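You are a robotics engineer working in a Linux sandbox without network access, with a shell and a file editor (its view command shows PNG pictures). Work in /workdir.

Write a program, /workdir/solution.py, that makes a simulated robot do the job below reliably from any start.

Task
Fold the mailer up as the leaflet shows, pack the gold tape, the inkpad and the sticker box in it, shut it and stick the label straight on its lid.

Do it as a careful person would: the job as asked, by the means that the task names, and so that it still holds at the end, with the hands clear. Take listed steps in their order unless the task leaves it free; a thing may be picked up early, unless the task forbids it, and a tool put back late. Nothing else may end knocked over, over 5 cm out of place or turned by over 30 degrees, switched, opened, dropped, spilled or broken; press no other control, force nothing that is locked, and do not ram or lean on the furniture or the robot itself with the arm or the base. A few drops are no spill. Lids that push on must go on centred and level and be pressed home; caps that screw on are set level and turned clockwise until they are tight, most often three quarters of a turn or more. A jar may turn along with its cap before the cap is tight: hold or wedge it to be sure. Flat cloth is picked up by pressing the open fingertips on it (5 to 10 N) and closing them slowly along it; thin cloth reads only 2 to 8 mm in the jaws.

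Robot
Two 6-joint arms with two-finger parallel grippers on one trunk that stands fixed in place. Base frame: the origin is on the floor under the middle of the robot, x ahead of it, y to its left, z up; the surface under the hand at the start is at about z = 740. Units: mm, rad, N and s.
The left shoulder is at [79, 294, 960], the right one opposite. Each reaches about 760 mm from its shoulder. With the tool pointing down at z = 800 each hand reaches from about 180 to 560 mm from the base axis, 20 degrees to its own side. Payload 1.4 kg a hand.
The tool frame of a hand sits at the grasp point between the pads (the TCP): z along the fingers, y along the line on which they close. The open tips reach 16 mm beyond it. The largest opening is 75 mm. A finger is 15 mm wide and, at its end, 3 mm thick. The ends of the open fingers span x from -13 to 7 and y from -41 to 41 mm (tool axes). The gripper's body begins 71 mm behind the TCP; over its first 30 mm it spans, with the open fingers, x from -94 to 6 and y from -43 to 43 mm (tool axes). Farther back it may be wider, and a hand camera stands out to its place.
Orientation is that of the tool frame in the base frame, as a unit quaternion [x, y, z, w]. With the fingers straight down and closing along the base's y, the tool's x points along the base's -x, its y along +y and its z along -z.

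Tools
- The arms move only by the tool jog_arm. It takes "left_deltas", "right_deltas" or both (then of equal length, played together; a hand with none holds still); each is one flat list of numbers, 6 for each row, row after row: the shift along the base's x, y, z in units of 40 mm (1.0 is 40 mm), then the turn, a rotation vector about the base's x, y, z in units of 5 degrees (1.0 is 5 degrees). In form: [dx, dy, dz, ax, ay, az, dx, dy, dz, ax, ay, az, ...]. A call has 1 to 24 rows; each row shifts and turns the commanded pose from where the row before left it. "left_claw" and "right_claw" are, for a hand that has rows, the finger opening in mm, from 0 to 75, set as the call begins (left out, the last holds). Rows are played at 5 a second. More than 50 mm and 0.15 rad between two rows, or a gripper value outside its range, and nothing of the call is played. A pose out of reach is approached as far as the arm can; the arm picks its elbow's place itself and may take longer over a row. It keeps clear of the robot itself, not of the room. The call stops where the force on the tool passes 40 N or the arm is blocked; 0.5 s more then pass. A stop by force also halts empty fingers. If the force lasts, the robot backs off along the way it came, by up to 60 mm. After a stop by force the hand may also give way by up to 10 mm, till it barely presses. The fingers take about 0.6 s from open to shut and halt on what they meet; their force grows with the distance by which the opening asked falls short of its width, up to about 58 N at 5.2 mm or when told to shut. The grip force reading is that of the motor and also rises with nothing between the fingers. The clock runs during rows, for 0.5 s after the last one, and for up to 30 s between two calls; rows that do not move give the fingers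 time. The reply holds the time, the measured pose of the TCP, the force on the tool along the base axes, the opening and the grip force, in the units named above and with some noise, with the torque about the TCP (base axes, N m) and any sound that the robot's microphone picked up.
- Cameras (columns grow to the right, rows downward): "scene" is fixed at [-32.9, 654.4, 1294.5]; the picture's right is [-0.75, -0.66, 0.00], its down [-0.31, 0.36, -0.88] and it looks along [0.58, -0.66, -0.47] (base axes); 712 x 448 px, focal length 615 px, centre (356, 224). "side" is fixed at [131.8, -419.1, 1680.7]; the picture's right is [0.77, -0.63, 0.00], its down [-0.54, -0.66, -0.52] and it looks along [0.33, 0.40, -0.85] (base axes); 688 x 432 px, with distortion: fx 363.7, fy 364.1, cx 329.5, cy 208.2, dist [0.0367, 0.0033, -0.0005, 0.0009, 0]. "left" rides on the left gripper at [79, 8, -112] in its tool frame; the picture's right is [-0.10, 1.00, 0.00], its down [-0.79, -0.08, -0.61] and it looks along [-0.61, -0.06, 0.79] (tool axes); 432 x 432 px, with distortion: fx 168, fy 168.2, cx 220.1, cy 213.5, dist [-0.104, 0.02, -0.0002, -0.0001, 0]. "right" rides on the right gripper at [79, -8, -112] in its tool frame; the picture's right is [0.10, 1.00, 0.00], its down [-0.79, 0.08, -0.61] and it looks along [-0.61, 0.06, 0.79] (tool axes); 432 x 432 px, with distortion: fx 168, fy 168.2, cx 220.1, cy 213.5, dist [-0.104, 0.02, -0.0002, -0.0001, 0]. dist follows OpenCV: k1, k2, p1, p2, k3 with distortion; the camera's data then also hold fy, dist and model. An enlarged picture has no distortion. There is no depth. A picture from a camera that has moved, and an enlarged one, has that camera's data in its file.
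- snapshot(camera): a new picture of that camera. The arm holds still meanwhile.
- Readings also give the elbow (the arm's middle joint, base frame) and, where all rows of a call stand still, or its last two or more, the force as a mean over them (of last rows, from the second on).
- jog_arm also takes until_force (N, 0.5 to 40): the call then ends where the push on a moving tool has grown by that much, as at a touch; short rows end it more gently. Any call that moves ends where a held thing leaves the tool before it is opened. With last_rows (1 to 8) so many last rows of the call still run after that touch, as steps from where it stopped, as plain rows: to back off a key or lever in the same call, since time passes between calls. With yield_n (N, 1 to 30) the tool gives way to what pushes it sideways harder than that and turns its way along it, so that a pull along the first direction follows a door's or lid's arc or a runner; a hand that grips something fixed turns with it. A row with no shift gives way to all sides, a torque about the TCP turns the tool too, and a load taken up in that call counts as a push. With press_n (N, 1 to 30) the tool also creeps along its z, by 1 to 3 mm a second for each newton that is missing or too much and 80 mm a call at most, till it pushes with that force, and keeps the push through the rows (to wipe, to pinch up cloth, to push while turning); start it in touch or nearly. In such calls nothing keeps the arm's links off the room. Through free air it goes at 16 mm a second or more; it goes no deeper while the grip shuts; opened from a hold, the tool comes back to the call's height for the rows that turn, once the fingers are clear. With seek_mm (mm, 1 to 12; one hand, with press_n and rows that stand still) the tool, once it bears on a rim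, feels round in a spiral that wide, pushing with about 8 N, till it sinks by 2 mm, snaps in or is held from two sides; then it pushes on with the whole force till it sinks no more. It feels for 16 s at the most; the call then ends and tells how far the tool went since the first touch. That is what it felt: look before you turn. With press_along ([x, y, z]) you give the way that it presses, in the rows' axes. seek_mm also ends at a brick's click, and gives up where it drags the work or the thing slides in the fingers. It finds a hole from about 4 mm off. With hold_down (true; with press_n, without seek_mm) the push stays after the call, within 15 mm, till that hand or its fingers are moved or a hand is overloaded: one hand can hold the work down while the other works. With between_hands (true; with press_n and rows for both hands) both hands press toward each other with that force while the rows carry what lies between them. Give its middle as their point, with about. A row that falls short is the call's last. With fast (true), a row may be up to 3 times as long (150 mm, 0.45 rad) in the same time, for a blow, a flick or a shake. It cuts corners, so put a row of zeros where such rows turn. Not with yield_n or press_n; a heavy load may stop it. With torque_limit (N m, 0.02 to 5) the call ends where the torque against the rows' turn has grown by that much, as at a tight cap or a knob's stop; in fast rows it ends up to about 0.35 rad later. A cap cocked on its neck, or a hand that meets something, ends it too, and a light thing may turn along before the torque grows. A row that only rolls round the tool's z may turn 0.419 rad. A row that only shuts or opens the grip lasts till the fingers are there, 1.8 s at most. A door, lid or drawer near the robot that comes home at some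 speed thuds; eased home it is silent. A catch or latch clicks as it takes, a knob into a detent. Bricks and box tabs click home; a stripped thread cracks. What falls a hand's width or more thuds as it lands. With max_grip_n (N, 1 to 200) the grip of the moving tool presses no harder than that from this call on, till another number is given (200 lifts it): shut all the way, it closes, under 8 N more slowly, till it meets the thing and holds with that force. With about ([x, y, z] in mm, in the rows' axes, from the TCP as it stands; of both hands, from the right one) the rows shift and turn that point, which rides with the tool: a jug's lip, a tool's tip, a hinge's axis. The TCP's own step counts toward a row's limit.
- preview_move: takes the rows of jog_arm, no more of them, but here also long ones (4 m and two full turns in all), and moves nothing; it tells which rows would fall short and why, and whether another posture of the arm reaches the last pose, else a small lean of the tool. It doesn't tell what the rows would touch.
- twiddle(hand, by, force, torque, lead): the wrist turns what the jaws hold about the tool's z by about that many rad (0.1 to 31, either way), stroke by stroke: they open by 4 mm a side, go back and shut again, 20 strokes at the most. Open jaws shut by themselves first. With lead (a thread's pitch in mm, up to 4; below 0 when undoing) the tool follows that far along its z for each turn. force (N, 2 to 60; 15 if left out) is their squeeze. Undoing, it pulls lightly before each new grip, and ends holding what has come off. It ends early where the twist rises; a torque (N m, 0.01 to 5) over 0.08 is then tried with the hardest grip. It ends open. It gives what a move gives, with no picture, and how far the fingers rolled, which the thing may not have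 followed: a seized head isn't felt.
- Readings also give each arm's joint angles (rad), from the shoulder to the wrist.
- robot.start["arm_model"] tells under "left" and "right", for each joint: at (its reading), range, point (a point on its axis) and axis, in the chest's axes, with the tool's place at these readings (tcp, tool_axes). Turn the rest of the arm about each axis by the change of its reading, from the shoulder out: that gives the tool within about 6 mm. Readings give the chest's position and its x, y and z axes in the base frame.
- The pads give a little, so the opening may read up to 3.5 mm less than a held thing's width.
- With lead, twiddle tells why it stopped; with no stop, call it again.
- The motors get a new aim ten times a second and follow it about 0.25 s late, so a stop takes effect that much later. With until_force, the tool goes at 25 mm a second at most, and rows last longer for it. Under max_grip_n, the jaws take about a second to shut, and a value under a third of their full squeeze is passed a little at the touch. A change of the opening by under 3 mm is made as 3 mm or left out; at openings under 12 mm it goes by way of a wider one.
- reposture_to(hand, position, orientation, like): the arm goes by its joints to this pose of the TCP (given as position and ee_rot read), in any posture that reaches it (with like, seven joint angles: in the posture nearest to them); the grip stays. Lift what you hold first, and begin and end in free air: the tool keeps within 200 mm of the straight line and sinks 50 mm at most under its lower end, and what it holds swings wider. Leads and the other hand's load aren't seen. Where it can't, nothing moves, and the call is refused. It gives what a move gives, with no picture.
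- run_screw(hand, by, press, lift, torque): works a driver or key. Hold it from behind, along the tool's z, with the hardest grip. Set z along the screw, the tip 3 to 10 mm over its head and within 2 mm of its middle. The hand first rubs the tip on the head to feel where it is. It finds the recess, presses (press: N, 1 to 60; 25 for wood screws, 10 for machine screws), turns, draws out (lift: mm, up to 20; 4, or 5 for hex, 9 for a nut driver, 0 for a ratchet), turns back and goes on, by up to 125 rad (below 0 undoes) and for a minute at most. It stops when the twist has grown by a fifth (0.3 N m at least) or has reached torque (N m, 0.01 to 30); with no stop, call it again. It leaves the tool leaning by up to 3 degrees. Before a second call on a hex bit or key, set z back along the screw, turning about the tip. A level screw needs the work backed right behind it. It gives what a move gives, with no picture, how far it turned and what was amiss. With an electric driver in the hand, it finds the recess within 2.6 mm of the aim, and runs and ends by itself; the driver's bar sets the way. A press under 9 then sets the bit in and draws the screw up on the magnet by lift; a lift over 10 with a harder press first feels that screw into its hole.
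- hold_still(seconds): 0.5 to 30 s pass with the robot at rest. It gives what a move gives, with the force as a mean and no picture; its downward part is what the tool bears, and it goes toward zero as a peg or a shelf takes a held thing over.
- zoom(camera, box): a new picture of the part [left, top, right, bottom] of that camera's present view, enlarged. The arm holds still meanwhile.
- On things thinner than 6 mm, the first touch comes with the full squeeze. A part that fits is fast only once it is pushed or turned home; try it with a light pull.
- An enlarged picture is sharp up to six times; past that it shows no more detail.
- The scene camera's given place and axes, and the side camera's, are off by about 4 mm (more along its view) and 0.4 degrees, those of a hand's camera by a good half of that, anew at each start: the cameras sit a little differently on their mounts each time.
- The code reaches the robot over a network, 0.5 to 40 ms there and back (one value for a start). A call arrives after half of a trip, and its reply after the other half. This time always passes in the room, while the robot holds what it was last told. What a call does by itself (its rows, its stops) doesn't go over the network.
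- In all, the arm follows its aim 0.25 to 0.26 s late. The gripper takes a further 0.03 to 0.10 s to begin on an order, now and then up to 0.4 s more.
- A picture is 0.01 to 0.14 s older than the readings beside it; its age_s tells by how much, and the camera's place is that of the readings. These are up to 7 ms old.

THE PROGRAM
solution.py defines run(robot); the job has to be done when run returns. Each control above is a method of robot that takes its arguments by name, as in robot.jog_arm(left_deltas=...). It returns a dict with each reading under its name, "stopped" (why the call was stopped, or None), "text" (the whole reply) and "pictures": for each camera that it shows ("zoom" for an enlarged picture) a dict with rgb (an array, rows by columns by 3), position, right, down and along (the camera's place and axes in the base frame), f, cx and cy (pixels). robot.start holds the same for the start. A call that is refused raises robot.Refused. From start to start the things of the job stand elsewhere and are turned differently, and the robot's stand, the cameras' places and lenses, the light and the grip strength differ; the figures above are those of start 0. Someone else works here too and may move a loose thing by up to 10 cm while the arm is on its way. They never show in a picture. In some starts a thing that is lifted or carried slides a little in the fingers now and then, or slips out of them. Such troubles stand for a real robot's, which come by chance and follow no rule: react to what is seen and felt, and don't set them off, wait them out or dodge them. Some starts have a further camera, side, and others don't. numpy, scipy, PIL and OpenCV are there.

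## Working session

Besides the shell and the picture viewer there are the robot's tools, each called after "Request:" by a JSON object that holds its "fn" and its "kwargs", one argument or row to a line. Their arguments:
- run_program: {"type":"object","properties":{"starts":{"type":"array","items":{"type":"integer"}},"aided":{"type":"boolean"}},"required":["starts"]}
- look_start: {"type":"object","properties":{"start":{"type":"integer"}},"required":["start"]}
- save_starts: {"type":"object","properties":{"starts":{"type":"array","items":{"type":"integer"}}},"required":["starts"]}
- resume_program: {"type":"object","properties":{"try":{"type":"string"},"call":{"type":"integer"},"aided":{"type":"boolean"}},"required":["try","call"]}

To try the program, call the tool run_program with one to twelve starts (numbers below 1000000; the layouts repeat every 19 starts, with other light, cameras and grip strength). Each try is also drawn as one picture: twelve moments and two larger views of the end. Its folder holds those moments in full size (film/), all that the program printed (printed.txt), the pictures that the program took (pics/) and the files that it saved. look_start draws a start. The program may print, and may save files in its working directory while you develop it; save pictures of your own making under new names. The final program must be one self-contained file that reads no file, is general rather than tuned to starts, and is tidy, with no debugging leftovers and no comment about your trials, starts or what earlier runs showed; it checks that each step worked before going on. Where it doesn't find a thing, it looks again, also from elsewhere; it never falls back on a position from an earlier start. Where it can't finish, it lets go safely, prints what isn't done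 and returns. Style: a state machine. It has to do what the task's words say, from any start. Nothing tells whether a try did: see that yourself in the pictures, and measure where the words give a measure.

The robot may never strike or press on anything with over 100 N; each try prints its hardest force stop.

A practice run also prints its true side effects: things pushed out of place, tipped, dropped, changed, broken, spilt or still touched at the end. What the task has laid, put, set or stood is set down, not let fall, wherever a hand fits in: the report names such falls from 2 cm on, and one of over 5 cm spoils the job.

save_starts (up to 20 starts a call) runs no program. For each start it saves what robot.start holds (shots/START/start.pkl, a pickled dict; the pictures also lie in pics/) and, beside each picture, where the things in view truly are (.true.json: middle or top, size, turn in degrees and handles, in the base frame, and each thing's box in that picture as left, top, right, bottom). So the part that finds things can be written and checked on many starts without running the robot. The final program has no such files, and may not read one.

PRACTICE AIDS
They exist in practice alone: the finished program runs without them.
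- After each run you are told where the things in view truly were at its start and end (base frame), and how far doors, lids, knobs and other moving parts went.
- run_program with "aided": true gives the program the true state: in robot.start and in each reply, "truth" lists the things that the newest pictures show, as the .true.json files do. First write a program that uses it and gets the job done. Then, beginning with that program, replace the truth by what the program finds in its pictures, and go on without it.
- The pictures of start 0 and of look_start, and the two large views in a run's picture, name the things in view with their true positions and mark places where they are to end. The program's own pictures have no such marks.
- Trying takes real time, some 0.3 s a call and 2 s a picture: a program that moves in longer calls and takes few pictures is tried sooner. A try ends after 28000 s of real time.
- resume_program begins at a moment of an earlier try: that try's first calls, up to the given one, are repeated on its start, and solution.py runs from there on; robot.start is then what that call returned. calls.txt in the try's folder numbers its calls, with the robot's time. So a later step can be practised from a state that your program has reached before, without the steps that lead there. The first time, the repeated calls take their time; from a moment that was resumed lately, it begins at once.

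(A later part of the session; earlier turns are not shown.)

```bash
cd /workdir && cat src/h_job.py
```

```text
# ---------------------------------------------------------------- the job

HOLD = 12                       # N with which the mailer is held down by its front wall


def strip_of(arm):
    return [arm.name + " " + part for part in ("outer", "top", "inner")]


def ears_of(arm):
    return [arm.name + " " + part for part in ("front ear", "back ear")]


class Folding(Bench):
    """The steps that make a box of the blank."""

    @staticmethod
    def check_grip(arm):
        if arm.width < 1:
            raise Trouble("the card is not in the jaws")

    def check_angle(self, name, least):
        if self.mailer.angle(name) < least:
            raise Trouble("the crease of the %s stays at %.0f degrees" % (name, self.mailer.angle(name)))

    def front_key(self, arm, y, out, angle, tilt=0, push=(0, 0, 0), width=CARD):
        """The hand astride the front wall, with the wall and the floor at some angles."""
        angles = {"front": angle, "floor": tilt}
        t = self.pose(arm, self.spot(arm, "front", angles, -83, y), -90, 0, out, pitch=angle + tilt - 90)
        return Key(t, width, self.toward(arm, push), angles)

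    def plan_hoist(self, arm, tilt):
        """Takes the front wall's raised edge and lifts the floor by it, as nearly upright as the arms' reach allows."""
        top = np.interp(self.belief["place"][0], (425, 470), (82, 62))

        def keys_for(y, out, angle):
            aside = max(0, 51 * np.sin((angle - tilt) * DEG) - 31) * arm.side
            t = self.front_key(arm, y, out, angle - tilt, tilt).frame
            keys = [Key(t @ frame([0, -aside, 10 - back]), 75, angles={"floor": tilt}) for back in (40, 0)]
            for share, up in zip(np.linspace(0, 1, 7), np.linspace(3, top, 7)):
                push = 4 * (share > 0) * vec(np.sin(up * DEG), 0, np.cos(up * DEG))
                keys.append(self.front_key(arm, y, out, angle + share * (top + 13 - angle) - up, up, push, 0))
            return keys

        return self.room.choose(arm, keys_for, around((45, 12, 1, 2), (25, 6, 2, 2), (62, 5, 1, 3)), ("front",))

    def plan_raising(self, arm):
        works = [self.plan_flick(arm), self.plan_hoist(arm, 12)]
        nearer = np.interp(self.belief["place"][0], (425, 470), (0, 12))
        stances = around((103 - nearer, 4, 1, 2), (15, 15, 2, 3), (-90 + nearer, 10, 2, 2), (31, 6, 2, 2))
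        return works + [self.plan_hold(works, 70 - 2 * nearer, 20, stances)]

    def well_placed(self):
        """Whether the blank faces the robot, with room on the board for a fingertip in front of it."""
        board, (x, y, yaw) = self.room.blocks["board"], self.belief["place"]
        edge = carry(inverse(board.frame) @ self.mailer.frame, [-102.3, 50, 0])[0] + board.half[0]
        log('placed', self.belief["place"], 'edge %.0f' % edge)  #DEV
        with suppress(Trouble):
            return abs(wrapped(yaw, 360)) < 16 and edge > 6 and 312 < x < 495 - abs(y) / 3 and min(
                work.merit for work in self.plan_raising(self.left)) > -4.5

    def arrange(self):
        """Pushes the blank round till it faces the robot, within good reach."""
        board = self.room.blocks["board"].frame
        x, y, _ = carry(inverse(board), [400, 0, 0])
        goal = board @ frame([np.clip(x, -66, -7), np.clip(y, -45, 25), 6])
        for _ in range(14):
            if self.well_placed():
                return
            self.shove(goal)
        raise Trouble("the blank does not come into place")

    def raise_walls(self):
        """Gets hold of the front wall and works the creases of that and of the back wall loose."""
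        arm, other = self.rig.arms
        self.stand_by(other)
        self.approach(lambda: self.plan_flick(arm))
        self.hold(self.approach(lambda: self.plan_raising(arm)[2], arm))
        self.look(arm, scene=False)
        self.flick(arm)
        self.mailer.expect("floor", 13, 6)
        self.look(arm, scene=False)
        plan = self.plan_hoist(arm, self.mailer.angle("floor"))
        self.reach(plan)
        self.follow(plan, plan.keys[1:2], 60)
        self.follow(plan, plan.keys[2:3], 15, 2)
        self.check_grip(arm)
        self.follow(plan, plan.keys[3:], 70, 1)
        self.robot.hold_still(seconds=5)
        self.follow(plan, [key._replace(push=0 * Z) for key in plan.keys[:1:-1] if key.angles["floor"] > 32], 90)
        self.mailer.expect("floor", 40, 6)
        self.stand_by(other)

        def crank(*angles):
            return [self.front_key(arm, *plan.option[:2], front, floor, vec(-1, 0, -3) * (floor <= 0), 0) for front, floor in angles]

        self.follow(plan, crank((45, 30), (66, 14), (85, 0), (100, -1)), 70, 1)
        for name, angle, spread in (("floor", 0, 1), ("back", 0.65 * (plan.keys[-1].angles["floor"] - 9), 8), ("front", 95, 4)):
            self.mailer.expect(name, angle, spread)
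        self.belief.loosen("lid", 3)
        self.look(other, arm, slid=10)
        self.check_grip(arm)
        with self.mailer.supposing({"front": 70}):
            place = self.place_for(lambda: [self.plan_front(arm), self.plan_back(arm)])[0]
        self.belief.reset("place", place, 2)
        self.follow(plan, crank((100, -1), (112, -1)), 50)
        self.robot.hold_still(seconds=4)
        self.rig.move(arm, crank((70, 0))[0].frame, speed=60, push=0 * Z)
        self.ungrip(arm, 40)
        self.mailer.expect("front", 65, 8)
        self.look(arm, other, slid=6)

    def plan_front(self, arm):
        return self.plan_bend(arm, "front", (-83, 30), 230, [(-45, 15, 33)])

    def plan_back(self, arm, cranks=4):
        """Sweeps the lid upright by its wing, grips that and cranks the back wall over."""
        start = self.mailer.angle("back")

        def keys_for(out, x, most):
            def key(angle, width, push=(0, 0, 0), away=0):
                cock = max(0, 92 - angle)
                point = self.spot(arm, "back", {"back": angle}, x, 100)
                t = self.pose(arm, point, -90, 0, out, pitch=90 - angle - cock)
                aside = (196 - x) * np.sin(cock * DEG) - width / 2 + away if width else 0
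                return Key(t @ frame(arm.side * aside * Y), width, self.toward(arm, push), {"back": min(angle, LIMIT)})

            keys = [key(start, 75, away=10)] + [key(a, 75) for a in np.linspace(start, 92, 4)] + [key(92, 0)]
            keys.insert(0, keys[0]._replace(frame=shifted(keys[0].frame, self.toward(arm, (0, 45, 15)))))
            return keys + [key(a, 0, (-1, 0, -4)) for a in np.linspace(105, most, cranks)]

        return self.room.choose(arm, keys_for, around((30, 5, 1, 4), (172, 10, 2, 0), (143, 7, 3, 0)), ("lid", "flap", arm.name + " wing"), enough=4)

    def set_front(self):
        """Overbends the front wall, so that it stays upright."""
        arm = self.left
        plan = self.approach(lambda: self.plan_front(arm))
        self.hold(self.plan_hold([plan], 26, 22, around((24, 4, 1, 1), (15, 12, 2, 3), (-90, 15, 1, 3), (37, 6, 2, 1))))
        self.look(arm, scene=False)
        plan = self.plan_front(arm)
        self.reach(plan)
        self.bend(plan, "front", 150, 12)
        self.rig.move(arm, arm.goal() @ frame(-40 * Z))
        self.look(arm, slid=3)
        self.check_angle("front", 73)

    def set_back(self):
        """Overbends the back wall, so that it stays upright."""
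        arm, other = self.rig.arms
        plan = self.plan_back(arm)
        self.reach(plan)
        self.let_go(other)
        self.hold(self.plan_hold([plan._replace(keys=plan.keys[:7], shapes=plan.shapes[:7])], 30, 20,
                                 around((-5, 5, 1, 1), (35, 12, 2, 3), (-90, 15, 1, 1), (31, 6, 2, 1))))
        self.follow(plan, plan.keys[1:6], 70, 1)
        self.follow(plan, plan.keys[6:7], 45, 2)
        self.let_go(other)
        self.mailer.expect("back", 92, 4)
        self.stand_by(other)
        self.follow(plan, plan.keys[7:], 70, 1)
        self.S('cranked')  #DEV
        self.robot.hold_still(seconds=8)
        self.follow(plan, [key._replace(push=0.5 * key.push) for key in plan.keys[-2:6:-1]], 50)
        self.rig.grip(arm, 75, 6)
        self.rig.move(arm, arm.goal() @ frame(-70 * Z))
        self.mailer.expect("back", 82, 8)
        self.belief.loosen("lid", 5)
        self.look(other, arm, slid=10)
        self.check_angle("back", 74)

    def place_for(self, plan_works, yaw=0):
        """A place of the mailer that suits some pieces of work, and the space that they take up there."""
        place = self.room.best_place(plan_works, around((405, 25, 4, 3), (20, 30, 4, 6), (yaw, 12, 1, 1)))
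        with self.mailer.supposing({"place": place}):
            return place, sum((work.shapes for work in plan_works()), [])

    def take_along(self, arm, keys_for, options, touch, place, others):
        """Grips the card, slides it to a place and holds it down there, clear of some other shapes."""
        now = self.mailer.frame
        options = [(cost, option) for cost, option in options if self.room.spare(arm, keys_for(*option)[:2], touch)[0] > 1]
        with self.mailer.supposing({"place": place}):
            plan = self.room.choose(arm, keys_for, options, touch, others, enough=5)
            keys = [key._replace(frame=now @ inverse(self.mailer.frame) @ key.frame) for key in plan.keys[:3]]
        self.reach(plan._replace(keys=keys))
        self.follow(plan, keys[1:2], 60)
        self.follow(plan, keys[2:], 60, 3)
        self.check_grip(arm)
        self.follow(plan, plan.keys[2:3], 50)
        self.follow(plan, [plan.keys[3]._replace(push=-2 * Z)], 15)
        self.rig.press(arm, plan.keys[3].push)
        self.belief.reset("place", place, [2, 2, 1])
        return plan

    def grip_front(self, arm, place, others=()):
        angle, held = self.mailer.angle("front"), 91 if self.latched else 84

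        def keys_for(y, out):
            key = self.front_key(arm, y, out, angle, width=36)
            return [key._replace(frame=key.frame @ frame(-45 * Z)), key, key._replace(width=0),
                    self.front_key(arm, y, out, held, 0, (0, 0, -HOLD), 0),
                    self.front_key(arm, y, out, held - 8, 8 if self.latched else 11, (0, 0, 1), 0)]

        plan = self.take_along(arm, keys_for, around((50, 8, 2, 2), (25, 5, 3, 4)), ("front",), place, others)
        self.mailer.expect("front", min(held, 90), 2)
        return plan

    def ungrip(self, arm, width=36, away=55):
        if arm.push.any():
            self.rig.press(arm, np.zeros(3), rows=2)
        self.rig.grip(arm, width)
        self.rig.move(arm, arm.goal() @ frame(-away * Z))

    def plan_ear(self, arm, which):
        name = "%s %s ear" % (arm.name, which)
        if which == "front":
            return self.plan_bend(arm, name, (-75, 119), 55, [(-5, 3, 31), (52, 5, 32), (58, 4, 31)])
        return self.plan_bend(arm, name, (74, 120), 55, [(21, 3, 36), (50, 12, 35), (72, 17, 34), (60, 30, 39)])

    def fold_ear(self, arm, which, force):
        plan = self.plan_ear(arm, which)
        self.reach(plan)
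        self.bend(plan, "%s %s ear" % (arm.name, which), 115 + 5 * force, force)
        self.rig.move(arm, arm.goal() @ frame(-45 * Z))

    def side_key(self, arm, x, back, y, z, width, out=0, push=(0, 0, 0), angles=(90, 90, 90)):
        """The hand at a side wall, its jaws closing across that."""
        t = self.pose(arm, vec(x, y, z), 0, 0, out) @ frame(axes=turn(-back * DEG * Y))
        return Key(t, width, self.toward(arm, push), dict(zip(strip_of(arm), angles)))

    def plan_sweep(self, arm):
        """Gets under a side strip and sweeps it up and over the ears."""
        strip = strip_of(arm)

        def keys_for(x, first, back):
            keys = [self.side_key(arm, x, first, y, z, 0, 44, angles=(a, 0, 0)) for y, z, a in ((214, 16, 0), (208, 4, 0), (186, 4, 6))]
            for a, b, out, width in ((15, 0, 44, 0), (30, 0, 41, 0), (50, 0, 34, 0), (70, 0, 25, 0), (90, 0, 17, 0),
                                     (91, 22, 14, 28), (91, 46, 14, 56), (91, 70, 17, 56), (91, 92, 20, 56)):
                angles = dict(zip(strip, (a, b, 0)))
                _, y, z = self.spot(arm, strip[2], angles, x, 176, 0)
                way = min(a + 1.3 * b, 175) * DEG
                key = self.side_key(arm, x, np.interp(a, (15, 90), (first, back)), y, z, width, out,
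                                    (2.3 if b else 1.3) * vec(0, -np.sin(way), np.cos(way)), (a, b, 0))
                keys.append(key._replace(frame=self.against(key.frame, 0, strip[2], angles)[0] @ frame(arm.side * width / 2 * Y)))
            return keys + [self.side_key(arm, x, back, 74, 44, 40, 19, (0, -0.5, -2.5), (90, 80, 20)),
                           self.side_key(arm, x, back, 82, 40, 22, 12, (0, 0, -4), (90, 80, 45))]

        return self.room.choose(arm, keys_for, around((-14, 6, 2, 1), (12, 7, 1, 2), (24, 4, 2, 3)), ("board", *strip, *ears_of(arm)), enough=5)

    def plan_latch(self, arm):
        """Pushes the inner wall down with the open fingers, pinches it home and rocks its tab into the slot."""
        def keys_for(x, back):
            keys = [self.side_key(arm, x, back, *rest) for rest in (
                (82, 41, 22, 12, (0, 0, -4), (90, 88, 35)), (83, 30, 22, 5, (0, 0, -4), (90, 90, 55)),
                (80, 12, 30, 0, (0, 0, -1), (90, 90, 62)), (87.6, 13, 0))]
            corner = carry(self.mailer.frame, [0, arm.side * 90, 52])
            return keys + [keys[-1]._replace(frame=about(corner, self.toward(arm, X) * arm.side * rock * DEG) @ keys[-1].frame,
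                                             push=-10 * Z) for rock in (0, 10, 21)]

        return self.room.choose(arm, keys_for, around((-14, 6, 2, 1), (24, 4, 2, 3)),
                                ("board", "floor", *strip_of(arm), *ears_of(arm)), enough=3)

    def seat(self, arm):
        """Presses on top of a side wall, so that its tab goes all the way in."""
        def keys_for(x, out, back):
            return [Key(self.pose(arm, vec(x, 87, z), -90, back, out), 24, -push * Z) for z, push in ((68, 0), (55, 1), (52, 16))]

        plan = self.room.choose(arm, keys_for, around((-8, 6, 2, 1), (0, 5, 1, 2), (0, 4, 0, 2)), (*strip_of(arm), *ears_of(arm)),
                                self.room.other(arm), enough=5)
        self.reach(plan)
        self.rig.settle(arm, within=1.5, tries=2)
        self.follow(plan, plan.keys[1:2], 25)
        self.follow(plan, plan.keys[2:], 4, 5)
        self.S('seated', arm)  #DEV
        self.let_go(arm)

    def gauge(self, names, point, *arms):
        """Measures the angles of some small panels in enlarged pictures of a point of the mailer."""
        views = [self.close_up(arm.name, carry(self.mailer.frame, point), 75) for arm in arms]
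        self.before(views)  #DEV
        for name in names:
            angle, merit = self.mailer.gauge(views, name, 0, 120)
            if merit > 0.06:
                self.mailer.expect(name, angle, 3)
            log('gauge', name, angle, '%.2f' % merit, 'true', truth_of(sum(self.robot.truths[-4:], []))[1].get(name))  #DEV

    def fold_ears(self, arm):
        """With the other hand holding the front wall, bends both ears of one side in."""
        def plan_works():
            works = [self.plan_ear(arm, "back"), self.plan_ear(arm, "front")]
            with self.mailer.supposing(dict.fromkeys(ears_of(arm), 88)):
                return works + [self.plan_sweep(arm)]

        other = self.rig.other(arm)
        self.stand_by(arm)
        self.holder = self.grip_front(other, *self.place_for(plan_works))
        self.reach(self.plan_ear(arm, "back"))
        self.look(arm, other, slid=4)
        for force in (5, 6.5, 8):
            slack = [which for which in ("back", "front") if self.mailer.angle("%s %s ear" % (arm.name, which)) < 78]
            if not slack:
                break
            for which in slack:
                self.fold_ear(arm, which, force)
            self.belief.loosen("back", 8)
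            self.look(arm, other, slid=5)
            self.gauge(ears_of(arm), [0, arm.side * 95, 35], arm)
        for name in ears_of(arm):
            self.check_angle(name, 70)

    def roll(self, arm):
        """Raises a side wall and rolls its inner wall over the ears."""
        other, holder = self.rig.other(arm), self.holder
        plan = self.plan_sweep(arm)
        self.reach(plan)
        self.follow(holder, holder.keys[4:], 30, 1)
        self.follow(plan, plan.keys[1:3], 30)
        self.S('under', arm)  #DEV
        self.follow(holder, [holder.keys[3]._replace(push=0 * Z)], 30)
        self.rig.press(other, -HOLD * Z)
        self.mailer.expect(arm.name + " outer", 5, 3)
        self.look(other, slid=4)
        plan = self.plan_sweep(arm)
        self.follow(plan, plan.keys[3:8], 50)
        self.follow(plan, plan.keys[8:12], 35, 1)
        self.S('astride', arm)  #DEV
        self.follow(plan, plan.keys[12:13], 20, 1)
        self.S('D', arm)  #DEV
        self.follow(plan, plan.keys[13:], 20, 12)
        self.S('E', arm)  #DEV
        for name, angle, spread in zip(strip_of(arm), (89, 92 if self.latched else 70, 40), (3, 8, 14)):
            self.mailer.expect(name, angle, spread)
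        for name in ears_of(arm):
            self.mailer.expect(name, 90, 0.5)
        self.ungrip(other)
        self.look(other, slid=6)
        if self.latched or self.mailer.angle("back") > 86:
            self.stand_by(other)
        else:
            prop = self.plan_back(other, 0)
            self.reach(prop)
            self.follow(prop, prop.keys[1:6], 70)
            self.follow(prop, prop.keys[6:7], 45, 2)
            self.mailer.expect("back", 90, 3)
            self.belief.loosen("lid", 2)
            self.look(arm, slid=4)

    def latch(self, arm):
        """Locks the tab of a rolled side wall in its slot."""
        other = self.rig.other(arm)
        plan, clicks = self.plan_latch(arm), self.rig.clicks
        self.follow(plan, plan.keys[:2], 20, 8)
        self.S('forked', arm)  #DEV
        if gap(arm.hand(), arm.goal())[0] > 14:
            raise Trouble("the inner wall does not go down")
        self.follow(plan, plan.keys[2:3], 30)
        self.follow(plan, plan.keys[3:4], 20, 3)
        self.S('pinched', arm)  #DEV
        self.follow(plan, plan.keys[4:], 35, 2, max_grip_n=22)
        self.S('rocked', arm)  #DEV
        self.rig.press(arm, np.zeros(3), rest=1)
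        self.rig.grip(arm, 50, max_grip_n=200)
        self.rig.move(arm, arm.goal() @ frame(-10 * Z), shifted(plan.keys[3].frame @ frame(-55 * Z), 10 * Z), speed=70)
        for name, angle in zip((*strip_of(arm), "front", "back"), (89.5, 88, 92, 88, 88)):
            self.mailer.expect(name, angle, 1.5)
        self.look(arm, slid=5)
        self.seat(arm)
        if not other.claw:
            self.ungrip(other, 60, 60)
        self.stand_by(arm)
        self.look(arm, other, slid=10)
        if self.rig.clicks == clicks:
            raise Trouble("the tab has not clicked")
        self.latched.append(arm.name)
```

```bash
cd /workdir && cat src/i_finish.py
```

```text
# ---------------------------------------------------------------- packing, shutting and labelling

LID_TOP = 52.5


class Finishing(Folding):
    """The steps that fill the box, shut it and label it."""

    @staticmethod
    def round_thing(foot, yaw, lean):
        """The hand frame with level jaws round a low thing that stands at a point."""
        t = frame(foot, turn(yaw * DEG * Z) @ pointing(0, (-lean, 0)))
        return shifted(t @ frame(-6 * X), 3 * Z) @ frame((9 - lean / 12) * vec(np.cos(lean * DEG), 0, -np.sin(lean * DEG)))

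    def plan_pick(self, arm, name):
        """Grips one of the goods across its flats, leaning the hand as far as the reach calls for."""
        thing = self.room.blocks[name]
        foot = carry(thing.frame, -GOODS_HEIGHT / 2 * Z)
        ahead = np.arctan2(*(foot - arm.points[0])[1::-1]) / DEG
        square = name != "gold tape"

        def keys_for(yaw, lean, width):
            t = self.round_thing(foot, yaw, lean)
            return [Key(shifted(t, 28 * Z), width), Key(t, width), Key(shifted(t, 68 * Z), GOODS[name])]

        yaws = ahead + wrapped(heading(thing.frame) / DEG - ahead, 10) + np.arange(-90, 61, 10)
        askew = abs(wrapped(yaws - heading(thing.frame) / DEG, 90)) * square
        options = [(off / 7 + abs(yaw - ahead + 20) / 60 + abs(lean - 18) / 12 + (28 - spare) / 6, (yaw, lean, GOODS[name] + spare))
                   for yaw, off in zip(yaws, askew) if off < 35 for lean in (0, 10, 18, 24, 30, 35, 39, 43) for spare in (28, 18)]
        return self.room.choose(arm, keys_for, sorted(options), (name, "board"), self.room.other(arm), 5)

    def slot(self, name, taken):
        """The first free place for one of the goods in a row across the box."""
        places = np.arange(-70, 71 - GOODS[name]) + GOODS[name] / 2
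        return max(places, key=lambda y: min([8] + [abs(y - at) - (GOODS[name] + GOODS[other]) / 2 for other, at in taken.items()]))

    def plan_lay(self, arm, name, lean, slot):
        """Lowers one of the goods into its slot. The hand may lean a little less than when it took hold."""
        def keys_for(x, y, yaw, tip):
            foot = carry(self.mailer.frame, [x, y, CARD - 1 + GOODS[name] / 2 * np.sin(tip * DEG)])
            t = self.round_thing(foot, yaw + heading(self.mailer.frame) / DEG, lean - tip)
            return [Key(shifted(t, up * Z), GOODS[name] + 8) for up in (66, 30, 0)]

        options = around((-3, 3, 1, 1), (slot, 4, 2, 1), (-90, 8, 1, 1), (np.clip(lean - 30, 0, 8), 4, 0, 2))
        return self.room.choose(arm, keys_for, options, ("floor", "board", *GOODS), enough=3)

    def turn_box(self):
        """Turns the box end on to the arm that packs, whose wrist then passes the lid. The far goods go in first."""
        arm, other = self.rig.arms
        self.seek(arm, GOODS)
        self.stand_by(arm)
        leans, slots = {name: self.plan_pick(arm, name).option[1] for name in GOODS}, {}
        self.order = sorted(GOODS, key=leans.get, reverse=True)
        for name in self.order:
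            slots[name] = self.slot(name, slots)
        self.grip_front(other, self.place_for(lambda: [self.plan_lay(arm, name, leans[name], slots[name]) for name in GOODS], 40)[0])
        self.ungrip(other)
        self.park(other)
        self.look(arm, other, slid=5)

    def is_packed(self, name):
        x, y, _ = carry(inverse(self.mailer.frame), self.room.blocks[name].frame[:3, 3])
        if abs(x) < 45 and abs(y) < 80:
            self.packed[name] = y
        return name in self.packed

    def sight(self, arm, name):
        """Hovers over one of the goods till that is seen to stay in its place."""
        for _ in range(4):
            before = self.room.blocks[name].frame[:3, 3]
            plan = self.plan_pick(arm, name)
            self.room.travel(arm, plan.keys[-1].frame, 75)
            if not self.find(name, [self.close_up(arm.name, before, 130)], before, 45):
                self.seek(arm, [name])
            elif np.linalg.norm(self.room.blocks[name].frame[:3, 3] - before) < 20:
                return
        raise Trouble("the %s is not where it was seen" % name)

    def pack(self):
        """Puts the next of the goods in the box."""
        arm, name = self.left, next(name for name in self.order if name not in self.packed)
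        if name not in self.room.blocks:
            self.seek(arm, [name])
        if self.is_packed(name):
            return

        def check_hold():
            log(name, 'width', arm.width)  #DEV
            if arm.width < 10:
                arm.cargo = []
                raise Trouble("the %s has slipped out of the fingers" % name)

        self.sight(arm, name)
        plan = self.plan_pick(arm, name)
        self.reach(plan)
        self.rig.settle(arm, within=2, tries=2)
        self.follow(plan, plan.keys[1:2], 40, 1)
        self.rig.grip(arm, 0, 7, max_grip_n=14)
        thing, lean, slot = self.room.blocks.pop(name), plan.option[1], self.slot(name, self.packed)
        arm.cargo = [(inverse(plan.keys[1].frame) @ thing.frame, *thing.solid())]
        self.rig.move(arm, plan.keys[2].frame, speed=80)
        check_hold()
        self.room.travel(arm, self.plan_lay(arm, name, lean, slot).keys[0].frame, speed=150)
        check_hold()
        self.look(arm, slid=3)
        plan = self.plan_lay(arm, name, lean, slot)
        self.rig.move(arm, plan.keys[0].frame, speed=40)
        self.rig.settle(arm, within=1.5, tries=2)
        self.rig.move(arm, plan.keys[-1].frame, speed=45, rest=1)
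        self.W(arm, 0)  #DEV
        thing.frame = arm.hand() @ arm.cargo.pop()[0]
        self.rig.grip(arm, GOODS[name] + 12, max_grip_n=200)
        self.rig.move(arm, plan.keys[0].frame, speed=60)
        if not (self.find(name, [self.close_up(arm.name, thing.frame[:3, 3], 110)], thing.frame[:3, 3], 30) and self.is_packed(name)):
            raise Trouble("the %s is not seen in the box" % name)

    def lid_key(self, arm, name, x, y, out, width, push=(0, 0, 0), **angles):
        """The hand astride the lid or its flap, with these at some angles."""
        now = {**self.mailer.angles(), **angles}
        pitch = 90 - now["back"] - now["lid"] - now["flap"] * (name == "flap")
        return Key(self.pose(arm, self.spot(arm, name, angles, x, y), -90, 0, out, pitch=pitch), width, self.toward(arm, push), angles)

    def plan_wing(self, arm):
        """Twists a wing square in the jaws, as a push would bend the lid instead, then pushes it on with one finger."""
        name, start = arm.name + " wing", self.mailer.angle(arm.name + " wing")

        def keys_for(out, x, twisted):
            def swung(angle):
                frames = panel_frames(self.mailer.frame, {**self.mailer.angles(), name: angle})
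                return frames[name] @ inverse(frames["lid"]) @ self.lid_key(arm, "lid", x, 111, out, 0).frame

            def key(angle, width=0, away=0):
                return Key(swung(angle) @ frame(-away * Z), width, angles={name: angle})

            def push(angle, force):
                corner = carry(swung(angle), [-6.5, arm.side * CARD / 2, 0])
                t = frame(corner, swung(twisted)[:3, :3]) @ frame([6.5, -arm.side * 15, 0])
                way = 0.7 * (angle - 90) * DEG
                return Key(t, 30, self.toward(arm, force * vec(np.sin(way), -np.cos(way), 0)), {name: angle})

            return [key(start, 30, 40), key(start, 30), *map(key, np.linspace(start, twisted, 5)),
                    *(push(angle, 3.4) for angle in np.linspace(twisted + 5, 146, 5)), push(110, 2), key(twisted, 30), key(twisted, 30, 40)]

        return self.room.choose(arm, keys_for, around((50, 5, 1, 2), (154, 6, 1, 1), (82, 8, 1, 0)), (name,), enough=4)

    def fold_wing(self, arm):
        name, other = arm.name + " wing", self.rig.other(arm)
        for good in GOODS:
            self.room.blocks.pop(good, None)
        self.stand_by(arm)
        self.grip_front(other, *self.place_for(lambda: [self.plan_wing(arm)]))
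        self.reach(self.plan_wing(arm))
        self.look(arm, other, slid=4)
        plan = self.plan_wing(arm)
        self.reach(plan)
        self.rig.settle(arm, within=1.5, tries=2)
        self.follow(plan, plan.keys[1:3], 50, 2)
        self.follow(plan, plan.keys[3:7], 70)
        self.S('twisted', arm)  #DEV
        self.drive(plan, plan.keys[7:12], 8)
        self.robot.hold_still(seconds=8)
        self.S('held', arm)  #DEV
        self.follow(plan, plan.keys[12:], 70)
        self.ungrip(other)
        self.stand_by(other)
        self.belief.loosen("lid", 4)
        self.mailer.expect(name, 80, 20)
        self.look(arm, other, slid=5)
        self.gauge([name], [30, arm.side * 80, 105], arm, other)
        self.check_angle(name, 76)

    def plan_twist(self, arm):
        """Takes the flap by its edge and turns it over, while pressing the box on the board."""
        def keys_for(y, out, most):
            def key(angle, width, push=(0, 0, 0)):
                return self.lid_key(arm, "flap", 224, y, out, width, push, flap=angle)

            first = key(self.mailer.angle("flap"), 36)
            return [first._replace(frame=first.frame @ frame(-40 * Z)), first, first._replace(width=0),
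                    *(key(angle, 0, (2.2, 0, -4)) for angle in np.linspace(first.angles["flap"] + 8, most, 5))]

        return self.room.choose(arm, keys_for, around((40, 8, 1, 1), (36, 6, 3, 2), (85, 5, 3, 0)), ("flap",), enough=4)

    def twist_flap(self):
        arm = self.right
        plan = self.approach(lambda: self.plan_twist(arm))
        self.follow(plan, plan.keys[1:3], 60, 3)
        self.follow(plan, plan.keys[3:], 70, 1)
        self.mailer.expect("flap", plan.keys[-1].angles["flap"] - 4, 5)
        self.belief.loosen("lid", 4)
        self.look(arm, self.rig.other(arm), slid=5)
        self.check_grip(arm)

    def plan_shut(self, arm):
        """Pushes the flap on down with one open finger, pinches it against the lid and cranks that over the box."""
        start, lid = self.mailer.angle("flap"), self.mailer.angle("lid")

        def keys_for(y, out, most):
            keys = []
            for angle in np.linspace(start, 108, 3):
                t = self.pose(arm, self.spot(arm, "flap", {"flap": angle}, 226, y, 0), -90, 0, out, pitch=-lid)
                t = self.against(t, 0, "flap", {"flap": angle})[0] @ frame(arm.side * 17 * Y)
                keys.append(Key(t, 34, self.toward(arm, (1.5, 0, -6.5)) * (angle > start), {"flap": angle}))
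            keys.insert(0, keys[0]._replace(frame=shifted(keys[0].frame, 15 * Z)))
            for angle in (lid, *np.linspace(lid + 6, most, 5)):
                x, push = (191, (0.5, 0, -6)) if angle == lid else (186, (0, 0, -4))
                key = self.lid_key(arm, "lid", x, y, out, 26, push, flap=125, lid=angle)
                keys.append(key._replace(frame=key.frame @ frame(-arm.side * (26 - CARD) / 2 * Y)))
            return keys

        return self.room.choose(arm, keys_for, around((25, 8, 2, 2), (35, 5, 2, 3), (72, 3, 1, 0)), ("flap", "lid"), enough=4)

    def plan_press(self, arm, angle, others):
        """Takes over the lid with the closed fingertips and presses it down."""
        def keys_for(y, yaw, out):
            def key(lid, push, above=0):
                t = self.pose(arm, self.spot(arm, "lid", {"lid": lid}, 180, y, 0), yaw, 5, out)
                return Key(shifted(self.against(t, 0, "lid", {"lid": lid})[0], above * Z), 0, -push * Z, {"lid": lid})

            return [key(angle, 0, 18), key(angle, 0), key(angle + 4, 3), key(90, 5)]

        return self.room.choose(arm, keys_for, around((45, 8, 2, 3), (-45, 20, 2, 2), (25, 5, 2, 3)), ("lid", "flap"), others, 6)

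    def shut(self):
        """Takes the bent flap over from the other hand and brings the lid down with the flap inside the front wall."""
        arm, other = self.rig.arms
        plan = self.plan_shut(arm)
        self.reach(plan)
        self.follow(plan, [plan.keys[1], plan.keys[1]._replace(push=-4 * Z)], 30, 1)
        self.rig.press(other, np.zeros(3), rows=2)
        self.rig.grip(other, 20)
        self.rig.move(other, other.goal() @ frame(-50 * Z))
        self.S('handed', arm)  #DEV
        self.follow(plan, plan.keys[2:4], 30, 1)
        self.S('108', arm)  #DEV
        self.follow(plan, plan.keys[4:5], 30, 1)
        self.S('118', arm)  #DEV
        self.mailer.expect("flap", 125, 6)
        self.stand_by(other)
        self.follow(plan, plan.keys[5:], 60, 1)
        self.S('cranked')  #DEV
        angle = plan.keys[-1].angles["lid"]
        self.mailer.expect("lid", angle, 4)
        self.look(other, slid=6)
        press = self.plan_press(other, self.mailer.angle("lid"), self.room.other(other))
        self.reach(press)
        self.follow(press, press.keys[1:3], 25)
        self.S('taken over')  #DEV
        self.rig.press(arm, np.zeros(3))
        self.rig.move(arm, arm.goal() @ frame(-70 * Z), speed=40)
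        self.S('out')  #DEV
        self.follow(press, press.keys[3:], 20, 2)
        self.S('down')  #DEV
        self.rig.press(other, -12 * Z, rest=10)
        self.S('pressed')  #DEV
        self.let_go(other)
        self.rig.move(other, shifted(other.goal(), 60 * Z))
        for name in ("lid", "flap"):
            self.mailer.expect(name, 89, 3)
        self.look(arm, other, slid=6)
        self.check_angle("lid", 83)

    @staticmethod
    def on_corner(arm, end, out, dip, shift=(0, 0, 0)):
        """In a label's frame, the hand that holds one of its near corners, bent up by dip."""
        axes = turn(-90 * DEG * Y) @ pointing(-90 * arm.side, (0, arm.side * out))
        return frame([-9.3, 37 * end, 0], turn(dip * DEG * Y)) @ frame(vec(-9.4, 0, 0) + shift, axes)

    def plan_peel(self, arm, label):
        """Takes a corner that overhangs the feeder and rolls it up, so that the label peels off along its length."""
        def keys_for(end, out, dip):
            deeper, lower = 18.7 * (1 - np.cos(min(dip, 44) * DEG)), max(0, 18.7 * np.sin(dip * DEG) - 8)
            keys = [Key(label @ self.on_corner(arm, end, out, dip, shift), 26)
                    for shift in ((-30, 0, -lower), (deeper, 0, -lower), (deeper, 0, 0))]
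            for roll, y, z in ((0, 0, 0), (16, 0, 1), (28, 3, 12), (28, 12, 32), (28, 24, 52), (28, 34, 70), (20, 36, 88)):
                peeled = frame([0, -end * y, z]) @ about(26 * end * Y, end * roll * DEG * X)
                keys.append(Key(label @ peeled @ self.on_corner(arm, end, out, dip), 0))
            return keys

        return self.room.choose(arm, keys_for, around((1, 2, 1, 0), (20, 10, 4, 1), (23, 6, 0, 5)), ("label",), enough=5)

    def peel_label(self):
        arm, near = self.right, self.room.blocks["label"].frame[:3, 3]
        self.stand_by(self.left)
        self.hover(arm, near + [-10, 0, 75], 10, 15)
        if not self.find("label", [self.close_up(arm.name, near, 110)], near, 40):
            self.seek(arm, ["label"])
        plan = self.plan_peel(arm, self.room.blocks["label"].frame)
        self.reach(plan)
        self.rig.settle(arm, within=1.5, tries=2)
        self.follow(plan, plan.keys[1:3], 30, 1)
        self.rig.settle(arm, within=1.5, tries=2)
        self.follow(plan, plan.keys[3:4], 30, 3)
        for key in plan.keys[4:]:
            self.follow(plan, [key], 25, 1)
            log('peel lag %.0f' % gap(arm.hand(), arm.goal())[0])  #DEV
            if gap(arm.hand(), arm.goal())[0] > 26:
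                raise Trouble("the label does not peel off")
        self.corner = plan.option[:2]
        del self.room.blocks["label"]
        self.L('peeled', arm)  #DEV

    def plan_stick(self, arm, end, out, askew=np.eye(4)):
        """Sets the label's far edge on the lid, lowers the rest round that edge and draws the finger out from under it."""
        label = self.mailer.frame @ frame(LID_TOP * Z) @ inverse(askew)

        def keys_for(dip):
            keys = [Key(label @ frame(up * Z) @ about(28 * X, tilt * DEG * Y) @ about(37 * end * Y, -end * tilt / 5 * DEG * X)
                        @ self.on_corner(arm, end, out, dip - tilt), 0) for up, tilt in ((30, dip), (9, dip), (0, dip), (0, dip / 2), (0, 0))]
            free = label @ self.on_corner(arm, end, out, dip, (0, 0, 6))
            return keys + [Key(free, 12), Key(shifted(free, self.toward(arm, (-30, 0, 3))), 12)]

        return self.room.choose(arm, keys_for, around((22, 4, 0, 5)), ("lid", "flap", "front"), enough=5)

    def plan_dabs(self, arm, spots, others):
        """Presses on some spots of the lid with the closed fingertips."""
        def keys_for(yaw, out):
            return [Key(self.pose(arm, vec(x, arm.side * y, LID_TOP + up), yaw, -3, out), 0, -push * Z)
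                    for k, (x, y) in enumerate(spots) for up, push in ((7 if k else 30, 0), (2, 0), (0, 4), (0, 4), (7, 0))]

        return self.room.choose(arm, keys_for, around((-80, 20, 0, 3), (0, 5, 0, 5)), ("lid",), others, 8)

    def stick_label(self):
        (other, arm), (end, out) = self.rig.arms, self.corner
        self.reach(self.plan_stick(arm, end, out))
        self.stand_by(other)
        self.look(other, slid=2)
        self.close_up(other.name, carry(self.mailer.frame, 90 * Z), 80)
        plan = self.plan_stick(arm, end, out)
        self.follow(plan, plan.keys[1:2], 30)
        self.rig.settle(arm)
        self.L('hover', arm)  #DEV
        self.follow(plan, plan.keys[2:5], 15, 1)
        self.L('laid', arm)  #DEV
        dab = self.plan_dabs(other, [(3, -5 * end)], plan.shapes[4:])
        self.reach(dab)
        self.follow(dab, dab.keys[1:4], 25, 1)
        self.L('dabbed', arm)  #DEV
        self.follow(plan, plan.keys[5:6], 30, 2)
        self.L('open', arm)  #DEV
        self.follow(plan, plan.keys[6:], 15, 1)
        self.L('out', arm)  #DEV
        self.stand_by(other)
        self.stand_by(arm)
        dab = self.plan_dabs(other, lattice((19, -19, 3), (-35 * end, 35 * end, 6)), self.room.other(other))
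        self.reach(dab)
        self.follow(dab, dab.keys, 40)
        self.stand_by(other)
        for hand in self.rig.arms: self.close_up(hand.name, carry(self.mailer.frame, 54 * Z), 110)
        self.L('end', arm)  #DEV
```

```bash
cd /workdir && for s in 3 5 10; do echo "--- $s"; awk '/== left ears1/{exit} {print}' runs/089_start$s/log.txt | sed -n '/== raise_walls/,$p' | cut -c1-170 | head -62; done
```

```text
--- 3
== raise_walls 39 t 51
#43 saw 0.93   at [418,-2,3] err [-2.1,-0.2,0]
#48 saw 0.92   at [418,-2,3] err [-1.2,1.1,0.1]
#55 saw 0.92   at [418,-2,3] err [-0.6,0.5,0.2]
   ! 71 left hand out of reach, approached as far as the arm can: row 4 (row 4: the arm would meet the other arm; short by 6.0 mm and 0.0 rad)
TROUBLE <run_path>.Trouble: a move was stopped: out of reach raise_walls:1749 flick:1401 follow:1320 glide:427 play:412 send:356
   ! 74 left hand out of reach, approached as far as the arm can: row 1 (row 1: the arm would meet the other arm; short by 24.0 mm and 0.035 rad)
#84 saw 0.93   at [394,-28,-12] err [-2.6,-0.3,-0.5]
== arrange1 84 t 126
placed [391.4,-28.3,-12.5] edge 2
shove plan 227 [72,-134.7,0] 5
#89 saw 0.90 back=5  at [394,-28,-12] err [-1.4,1.6,-0.4]
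expect [412,6.9,1]
#96 saw 0.92   at [444,19,-12] err [-1.4,1.4,0]
placed [442.6,20.4,-12] edge 53
== raise_walls1 96 t 145
#100 saw 0.88   at [444,19,-12] err [-1.2,1.8,0.1]
#105 saw 0.92   at [444,19,-12] err [-0.7,2.4,0.1]
#111 saw 0.44   at [445,19,-12] err [0.3,1.9,-0.2]
#131 flicked front=5 back=45 RO=2 [460,16,790,-12,45]
#133 saw 0.64 front=1 back=13 back=13(5) at [446,19,-12] err [-1.9,2.7,0.1]
#146 saw 0.86 front=98 back=36  at [446,19,-12] err [-0.7,1.2,-0.1]
place [405,20,0] 6.0
#154 saw 0.87 front=61  at [405,20,0] err [-1,0.9,-0.1]
== front_wall 154 t 240
#157 saw 0.61 back=34  at [405,20,0] err [-0.5,1.2,-0.1]
#163 saw 0.30   at [405,20,0] err [-0.2,1.9,-0.1]
#178 bent 137 F 12.0 front=133 [405,20,753,0,0]
#182 saw 0.75 front=79  at [405,20,0] err [0.4,1.5,-0.2]
== back_wall 182 t 289
#199 cranked lid=3 [408,13,753,-2,0]
#206 saw 0.86   at [405,18,5] err [-0.4,1.7,0.3]
== left_ears 206 t 345
place [405,20,0] 6.0
#220 saw 0.81 front=83  at [405,21,0] err [-0.1,0.2,0.5]
#233 bent 142 F 1.4 back=70 LBE=139 [405,20,753,0,0]
#248 bent 148 F 1.6 LFE=149 LBE=82 [405,20,753,0,0]
#253 saw 0.88 LFE=89 LBE=82(79) at [405,20,0] err [-0.2,0.8,0.4]
gauge left front ear 90.0 0.20 true 88.7
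gauge left back ear 84.0 0.19 true 82.4
== left_wall 254 t 428
#258 under front=73 [407,18,766,0,13]
#262 saw 0.87 front=84 LO=6 LT=3 LI=2  at [406,15,-1] err [-1.3,0.7,0.8]
#266 astride LFE=94 LBE=101 LO=91 LT=63 LI=29 [407,14,753,-1,0]
#268 D LFE=92 LBE=104 LI=35 [407,14,753,-1,0]
   ! 269 stopped in row 3 (left hand): the held thing left the tool; the commanded pose is now the measured one
#271 E LFE=94 LBE=95 LT=47 LI=91 [407,14,753,-1,0]
#276 saw 0.86 front=80 LFE=92 LBE=95(90) LT=47(71) LI=91(42) at [407,14,-1] err [-0.1,1.8,-0.2]
#282 saw 0.80 lid=20 LFE=89 LBE=89 LO=88 LI=98 RW=-5 lid=20(12) LBE=89(85) LT=47(65) LI=98(41) RW=-5(-1) at [397,14,-7] err [-1,0.5,0.1]
== left_tab 282 t 467
#284 forked LI=104 [397,13,754,-7,1]
#287 pinched lid=7 LO=90 LT=58 LI=122 [404,15,754,-6,0]
#289 rocked  [403,14,753,-6,0]
#294 saw 0.80 LFE=84 LBE=82 LO=52 LT=32 LI=70 LFE=84(89) LO=52(91) LT=32(88) LI=70(92) at [400,17,-5] err [0.8,1.1,0.2]
#302 seated LFE=100 LO=58 LI=85 [402,14,753,-5,0]
#310 saw 0.73 LFE=89 LO=52 LI=71 RW=-1 LO=52(92) LT=33(87) LI=71(90) at [402,14,-5] err [1.2,1.8,-0.5]
TROUBLE <run_path>.Trouble: the tab has not clicked latch:2041
#321 saw 0.77  LO=52(90) LT=33(86) LI=71(89) at [402,14,-5] err [1.7,1.3,-0.8]
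== left_ears1 321 t 521
place [405,20,0] -5.4
plan plan_bend l [-24,0,0] room -4 card 5
plan plan_bend l [0,0,0] room -3 card 4
--- 5
== raise_walls 35 t 44
#40 saw 0.94   at [455,77,1] err [-1.1,0.1,-0.1]
#45 saw 0.94   at [455,77,1] err [-0.9,-0,-0]
#53 saw 0.89   at [455,77,1] err [-0.4,-0.1,0]
#84 flicked front=5 back=42 [470,78,789,0,43]
#86 saw 0.90 front=1 back=12 back=12(0) at [457,77,0] err [-2,1.1,0.6]
#99 saw 0.80 front=96 back=34  at [463,78,0] err [-1.6,-1.4,0.6]
place [430,20,0] 5.7
#107 saw 0.83 front=63  at [428,23,0] err [-1.2,-0.3,0.2]
== front_wall 107 t 166
#111 saw 0.64   at [428,23,0] err [-1.4,-0.1,0.3]
#117 saw 0.44  front=63(51) at [428,23,0] err [4.5,-2.2,0.8]
#132 bent 137 F 12.0 front=139 LFE=-9 RFE=-9 [428,23,753,0,0]
#136 saw 0.79 front=83 LFE=-1 RFE=-1  at [428,23,0] err [-1.6,-1.2,0.1]
== back_wall 136 t 216
#152 cranked lid=8 LBE=-3 [428,14,754,-2,0]
#159 saw 0.91 LBE=-1  at [435,21,4] err [-1.7,-0.5,-0.2]
== left_ears 159 t 266
place [430,20,0] 5.7
#173 saw 0.85   at [429,23,0] err [-1.3,-1.9,0.5]
#186 bent 143 F 1.4 back=72 LBE=139 [429,23,753,0,0]
#201 bent 149 F 1.6 LFE=153 LBE=82 [429,23,753,0,0]
#206 saw 0.92 LFE=91  at [429,23,0] err [-1,-1.7,0.5]
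gauge left front ear 92.0 0.19 true 90.9
gauge left back ear 84.0 0.19 true 82.5
== left_wall 207 t 349
#211 under front=76 [433,22,763,0,11]
#215 saw 0.90 front=84 LO=6 LT=3 LI=2  at [431,20,-1] err [-2.2,1.5,0.4]
#219 astride LFE=96 LBE=101 LO=91 LT=64 LI=32 [432,19,753,-2,0]
#221 D LFE=93 LBE=103 LI=35 [432,19,753,-2,0]
   ! 222 stopped in row 4 (left hand): the held thing left the tool; the commanded pose is now the measured one
#224 E LBE=94 LT=52 LI=89 [432,19,753,-2,0]
#229 saw 0.89 LBE=91 LI=92 LT=52(70) LI=92(38) at [432,19,-1] err [-1.7,-0.6,-0.1]
#235 saw 0.82 lid=15 LO=88 LI=99 RW=-7 lid=15(3) LT=51(69) LI=99(36) RW=-7(1) at [421,19,-8] err [-1.6,-2.8,0.2]
== left_tab 235 t 388
#237 forked LFE=91 LI=105 [420,19,755,-8,1]
#240 pinched lid=5 LT=60 LI=119 [427,17,755,-7,0]
#242 rocked LT=66 LI=114 [425,15,753,-7,0]
#247 saw 0.82 LFE=86 LBE=82 LO=52 LT=36 LI=67 RW=-4 LFE=86(92) LBE=82(90) LO=52(90) LT=36(88) LI=67(92) RW=-4(1) at [422,15,-6] err [-0.2,-1.6,0.5]
#255 seated LFE=97 LBE=86 LO=42 LT=40 LI=84 RW=-8 [430,16,754,-9,0]
#263 saw 0.84 LFE=91 LT=36 LI=67 RW=-2 LO=44(91) LT=36(90) LI=67(95) at [430,16,-9] err [-0.1,-0.8,0.5]
TROUBLE <run_path>.Trouble: the tab has not clicked latch:2041
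#274 saw 0.77  LO=44(90) LT=36(96) LI=67(101) at [430,16,-9] err [-0.7,-0.8,0.7]
== left_ears1 274 t 442
place [430,20,0] -5.4
plan plan_bend l [-12,0,0] room -5 card 4
plan plan_bend l [0,0,-12] room -3 card 3
plan plan_bend l [-12,0,0] room -5 card 4
#286 saw 0.61 LO=18 LT=54 LI=95 LBE=85(93) LO=18(94) LT=54(98) LI=95(117) at [433,15,-3] err [-0,-1.4,0]
== left_wall1 286 t 495
#291 under front=72 LBE=82 LO=26 LT=36 LI=67 [433,28,770,0,15]
#295 saw 0.71 front=85 LBE=82(92) LO=26(5) LT=36(96) LI=67(117) at [426,21,0] err [1.2,-0.5,-0.2]
#299 astride LO=10 LT=52 LI=104 [426,21,753,0,0]
#301 D LBE=90 LO=20 LT=55 [426,21,753,0,0]
#303 E LO=16 LI=107 [426,21,753,0,0]
#308 saw 0.68 front=83 LO=16(88) LT=54(75) LI=107(37) at [426,21,0] err [0.4,0,0.5]
#313 saw 0.74 lid=8 LT=53 RW=-6 lid=8(4) LO=17(95) LT=53(77) LI=109(39) at [414,19,-6] err [0.7,1.1,0.1]
== left_tab1 313 t 538
#315 forked LI=116 [413,18,754,-5,0]
#318 pinched LBE=86 LO=23 LT=58 LI=121 [417,18,754,-6,0]
#320 rocked front=87 LFE=93 LBE=82 LO=-0 LT=47 LI=129 RW=-3 [414,16,753,-2,0]
#325 saw 0.70 front=83 LFE=91 LO=15 LT=32 LI=67 RW=-6 lid=7(3) LFE=91(86) LBE=82(93) LO=15(93) LT=32(88) LI=67(92) at [417,21,-5] err [0.6,1.4,-0.3]
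--- 10
== raise_walls 92 t 146
#97 saw 0.83   at [383,10,-5] err [-0.5,1.8,0.4]
#102 saw 0.86   at [383,10,-5] err [-0.4,2.1,0.4]
#108 saw 0.92   at [383,10,-5] err [-0.4,1.8,0.4]
#127 flicked front=5 back=41 [396,10,788,-5,41]
#129 saw 0.92 front=1 back=10 back=10(-0) at [384,11,-5] err [-1,1.7,-0.2]
#142 saw 0.87 front=97 back=42  at [386,9,-6] err [0.1,0.9,0.3]
place [405,-10,0] 5.7
#150 saw 0.88 front=66  at [383,-2,-6] err [0,1.2,0.5]
== front_wall 150 t 252
#154 saw 0.72   at [383,-2,-6] err [-0.1,1.2,0.5]
#161 saw 0.50   at [383,-2,-6] err [-0.4,0.1,0.3]
#176 bent 140 F 12.0 front=138 LFE=-6 RFE=-6 [384,-2,753,-6,0]
#180 saw 0.76 front=82 LFE=-1 RFE=-1  at [384,-2,-6] err [-0.4,1.8,0.5]
== back_wall 180 t 303
#195 cranked lid=7 LBE=-3 [384,-11,754,-7,0]
#202 saw 0.85 LBE=-1  at [381,-4,-5] err [0.8,1.5,0.2]
== left_ears 202 t 354
place [405,20,0] 6.0
#216 saw 0.79 front=90  at [384,3,-6] err [0.9,0.4,0.7]
#229 bent 144 F 1.3 back=71 LBE=140 [384,3,753,-5,0]
#244 bent 147 F 1.4 LFE=150 LBE=83 [384,4,753,-5,0]
#249 saw 0.84 LFE=89  at [384,4,-5] err [0.1,0.7,0.2]
gauge left front ear 90.0 0.19 true 89.1
gauge left back ear 84.0 0.18 true 83.1
== left_wall 250 t 438
#254 under front=85 RO=-4 [381,4,763,-4,8]
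#258 saw 0.83 front=90 LO=3 LT=2 RO=0  at [381,4,-4] err [-0.4,0.3,0.4]
#262 astride LBE=98 LO=89 LT=65 LI=31 [381,3,753,-4,0]
#264 D LI=41 [381,4,753,-4,0]
   ! 265 stopped in row 4 (left hand): the held thing left the tool; the commanded pose is now the measured one
#267 E LBE=94 LT=49 LI=91 [381,3,753,-4,0]
#272 saw 0.81 front=83 LT=49(70) LI=92(33) at [381,3,-4] err [-0.3,2.2,0.4]
#278 saw 0.77 LBE=89 LI=98 RW=-6 LT=49(63) LI=98(31) RW=-6(-1) at [370,4,-10] err [1,3.7,-0.1]
== left_tab 278 t 477
#280 forked LI=103 [370,5,754,-10,0]
#283 pinched LT=59 LI=120 [375,6,755,-9,1]
#285 rocked LT=76 LI=104 [376,2,753,-9,0]
#290 saw 0.71 LFE=85 LBE=83 LO=52 LT=40 LI=67 RW=-1 front=82(78) LFE=85(98) LBE=83(64) LO=52(56) LT=40(83) LI=67(75) at [371,6,-5] err [2.7,3.5,-0.5]
#298 seated LFE=99 LBE=88 LI=80 [373,2,753,-6,0]
#306 saw 0.84 LFE=89 LI=66 LFE=89(98) LT=40(78) LI=66(74) at [373,2,-6] err [1.2,2.2,-0.3]
TROUBLE <run_path>.Trouble: the tab has not clicked latch:2041
#317 saw 0.86  LFE=89(99) LT=40(74) LI=66(73) at [373,2,-6] err [1.2,1.9,-0.4]
== left_ears1 317 t 532
place None -inf
plan plan_bend l [-12,0,-12] room -3 card 1
plan plan_bend l [-12,0,-6] room -3 card 0
plan plan_bend l [-12,0,-12] room -3 card 1
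#329 saw 0.78 LBE=83 LO=58 LFE=89(100) LBE=83(62) LT=40(66) at [374,3,-7] err [-0,1.4,0.8]
plan plan_bend l [-24,0,-12] room -3 card 5
#348 bent 115 F 5.0 LFE=92 LBE=92 LO=91 [380,-6,754,-11,0]
#353 saw 0.83 LFE=89 LBE=83 LO=52 LFE=89(100) LBE=83(70) LT=40(68) at [379,-5,-10] err [0.6,2.5,-0]
gauge left front ear 98.0 0.03 true 89.1
gauge left back ear 8.0 0.05 true 83.1
plan plan_bend l [-12,0,-12] room -3 card 5
#369 bent 236 F 6.5 LFE=100 LBE=96 LO=91 [383,-13,753,-13,0]
#374 saw 0.76 LFE=89 LBE=83 LO=53 LFE=89(101) LBE=83(95) LT=40(71) LI=66(62) at [382,-12,-12] err [0.7,2.7,0.1]
gauge left front ear 2.0 0.04 true 89.1
gauge left back ear 8.0 0.05 true 83.1
== left_wall1 375 t 650
#379 under front=73 [377,7,768,-6,13]
#383 saw 0.77 front=84 LFE=89(107) LBE=83(101) LO=53(5) LT=40(65) LI=66(56) at [370,2,-7] err [1,1.4,0.8]
```

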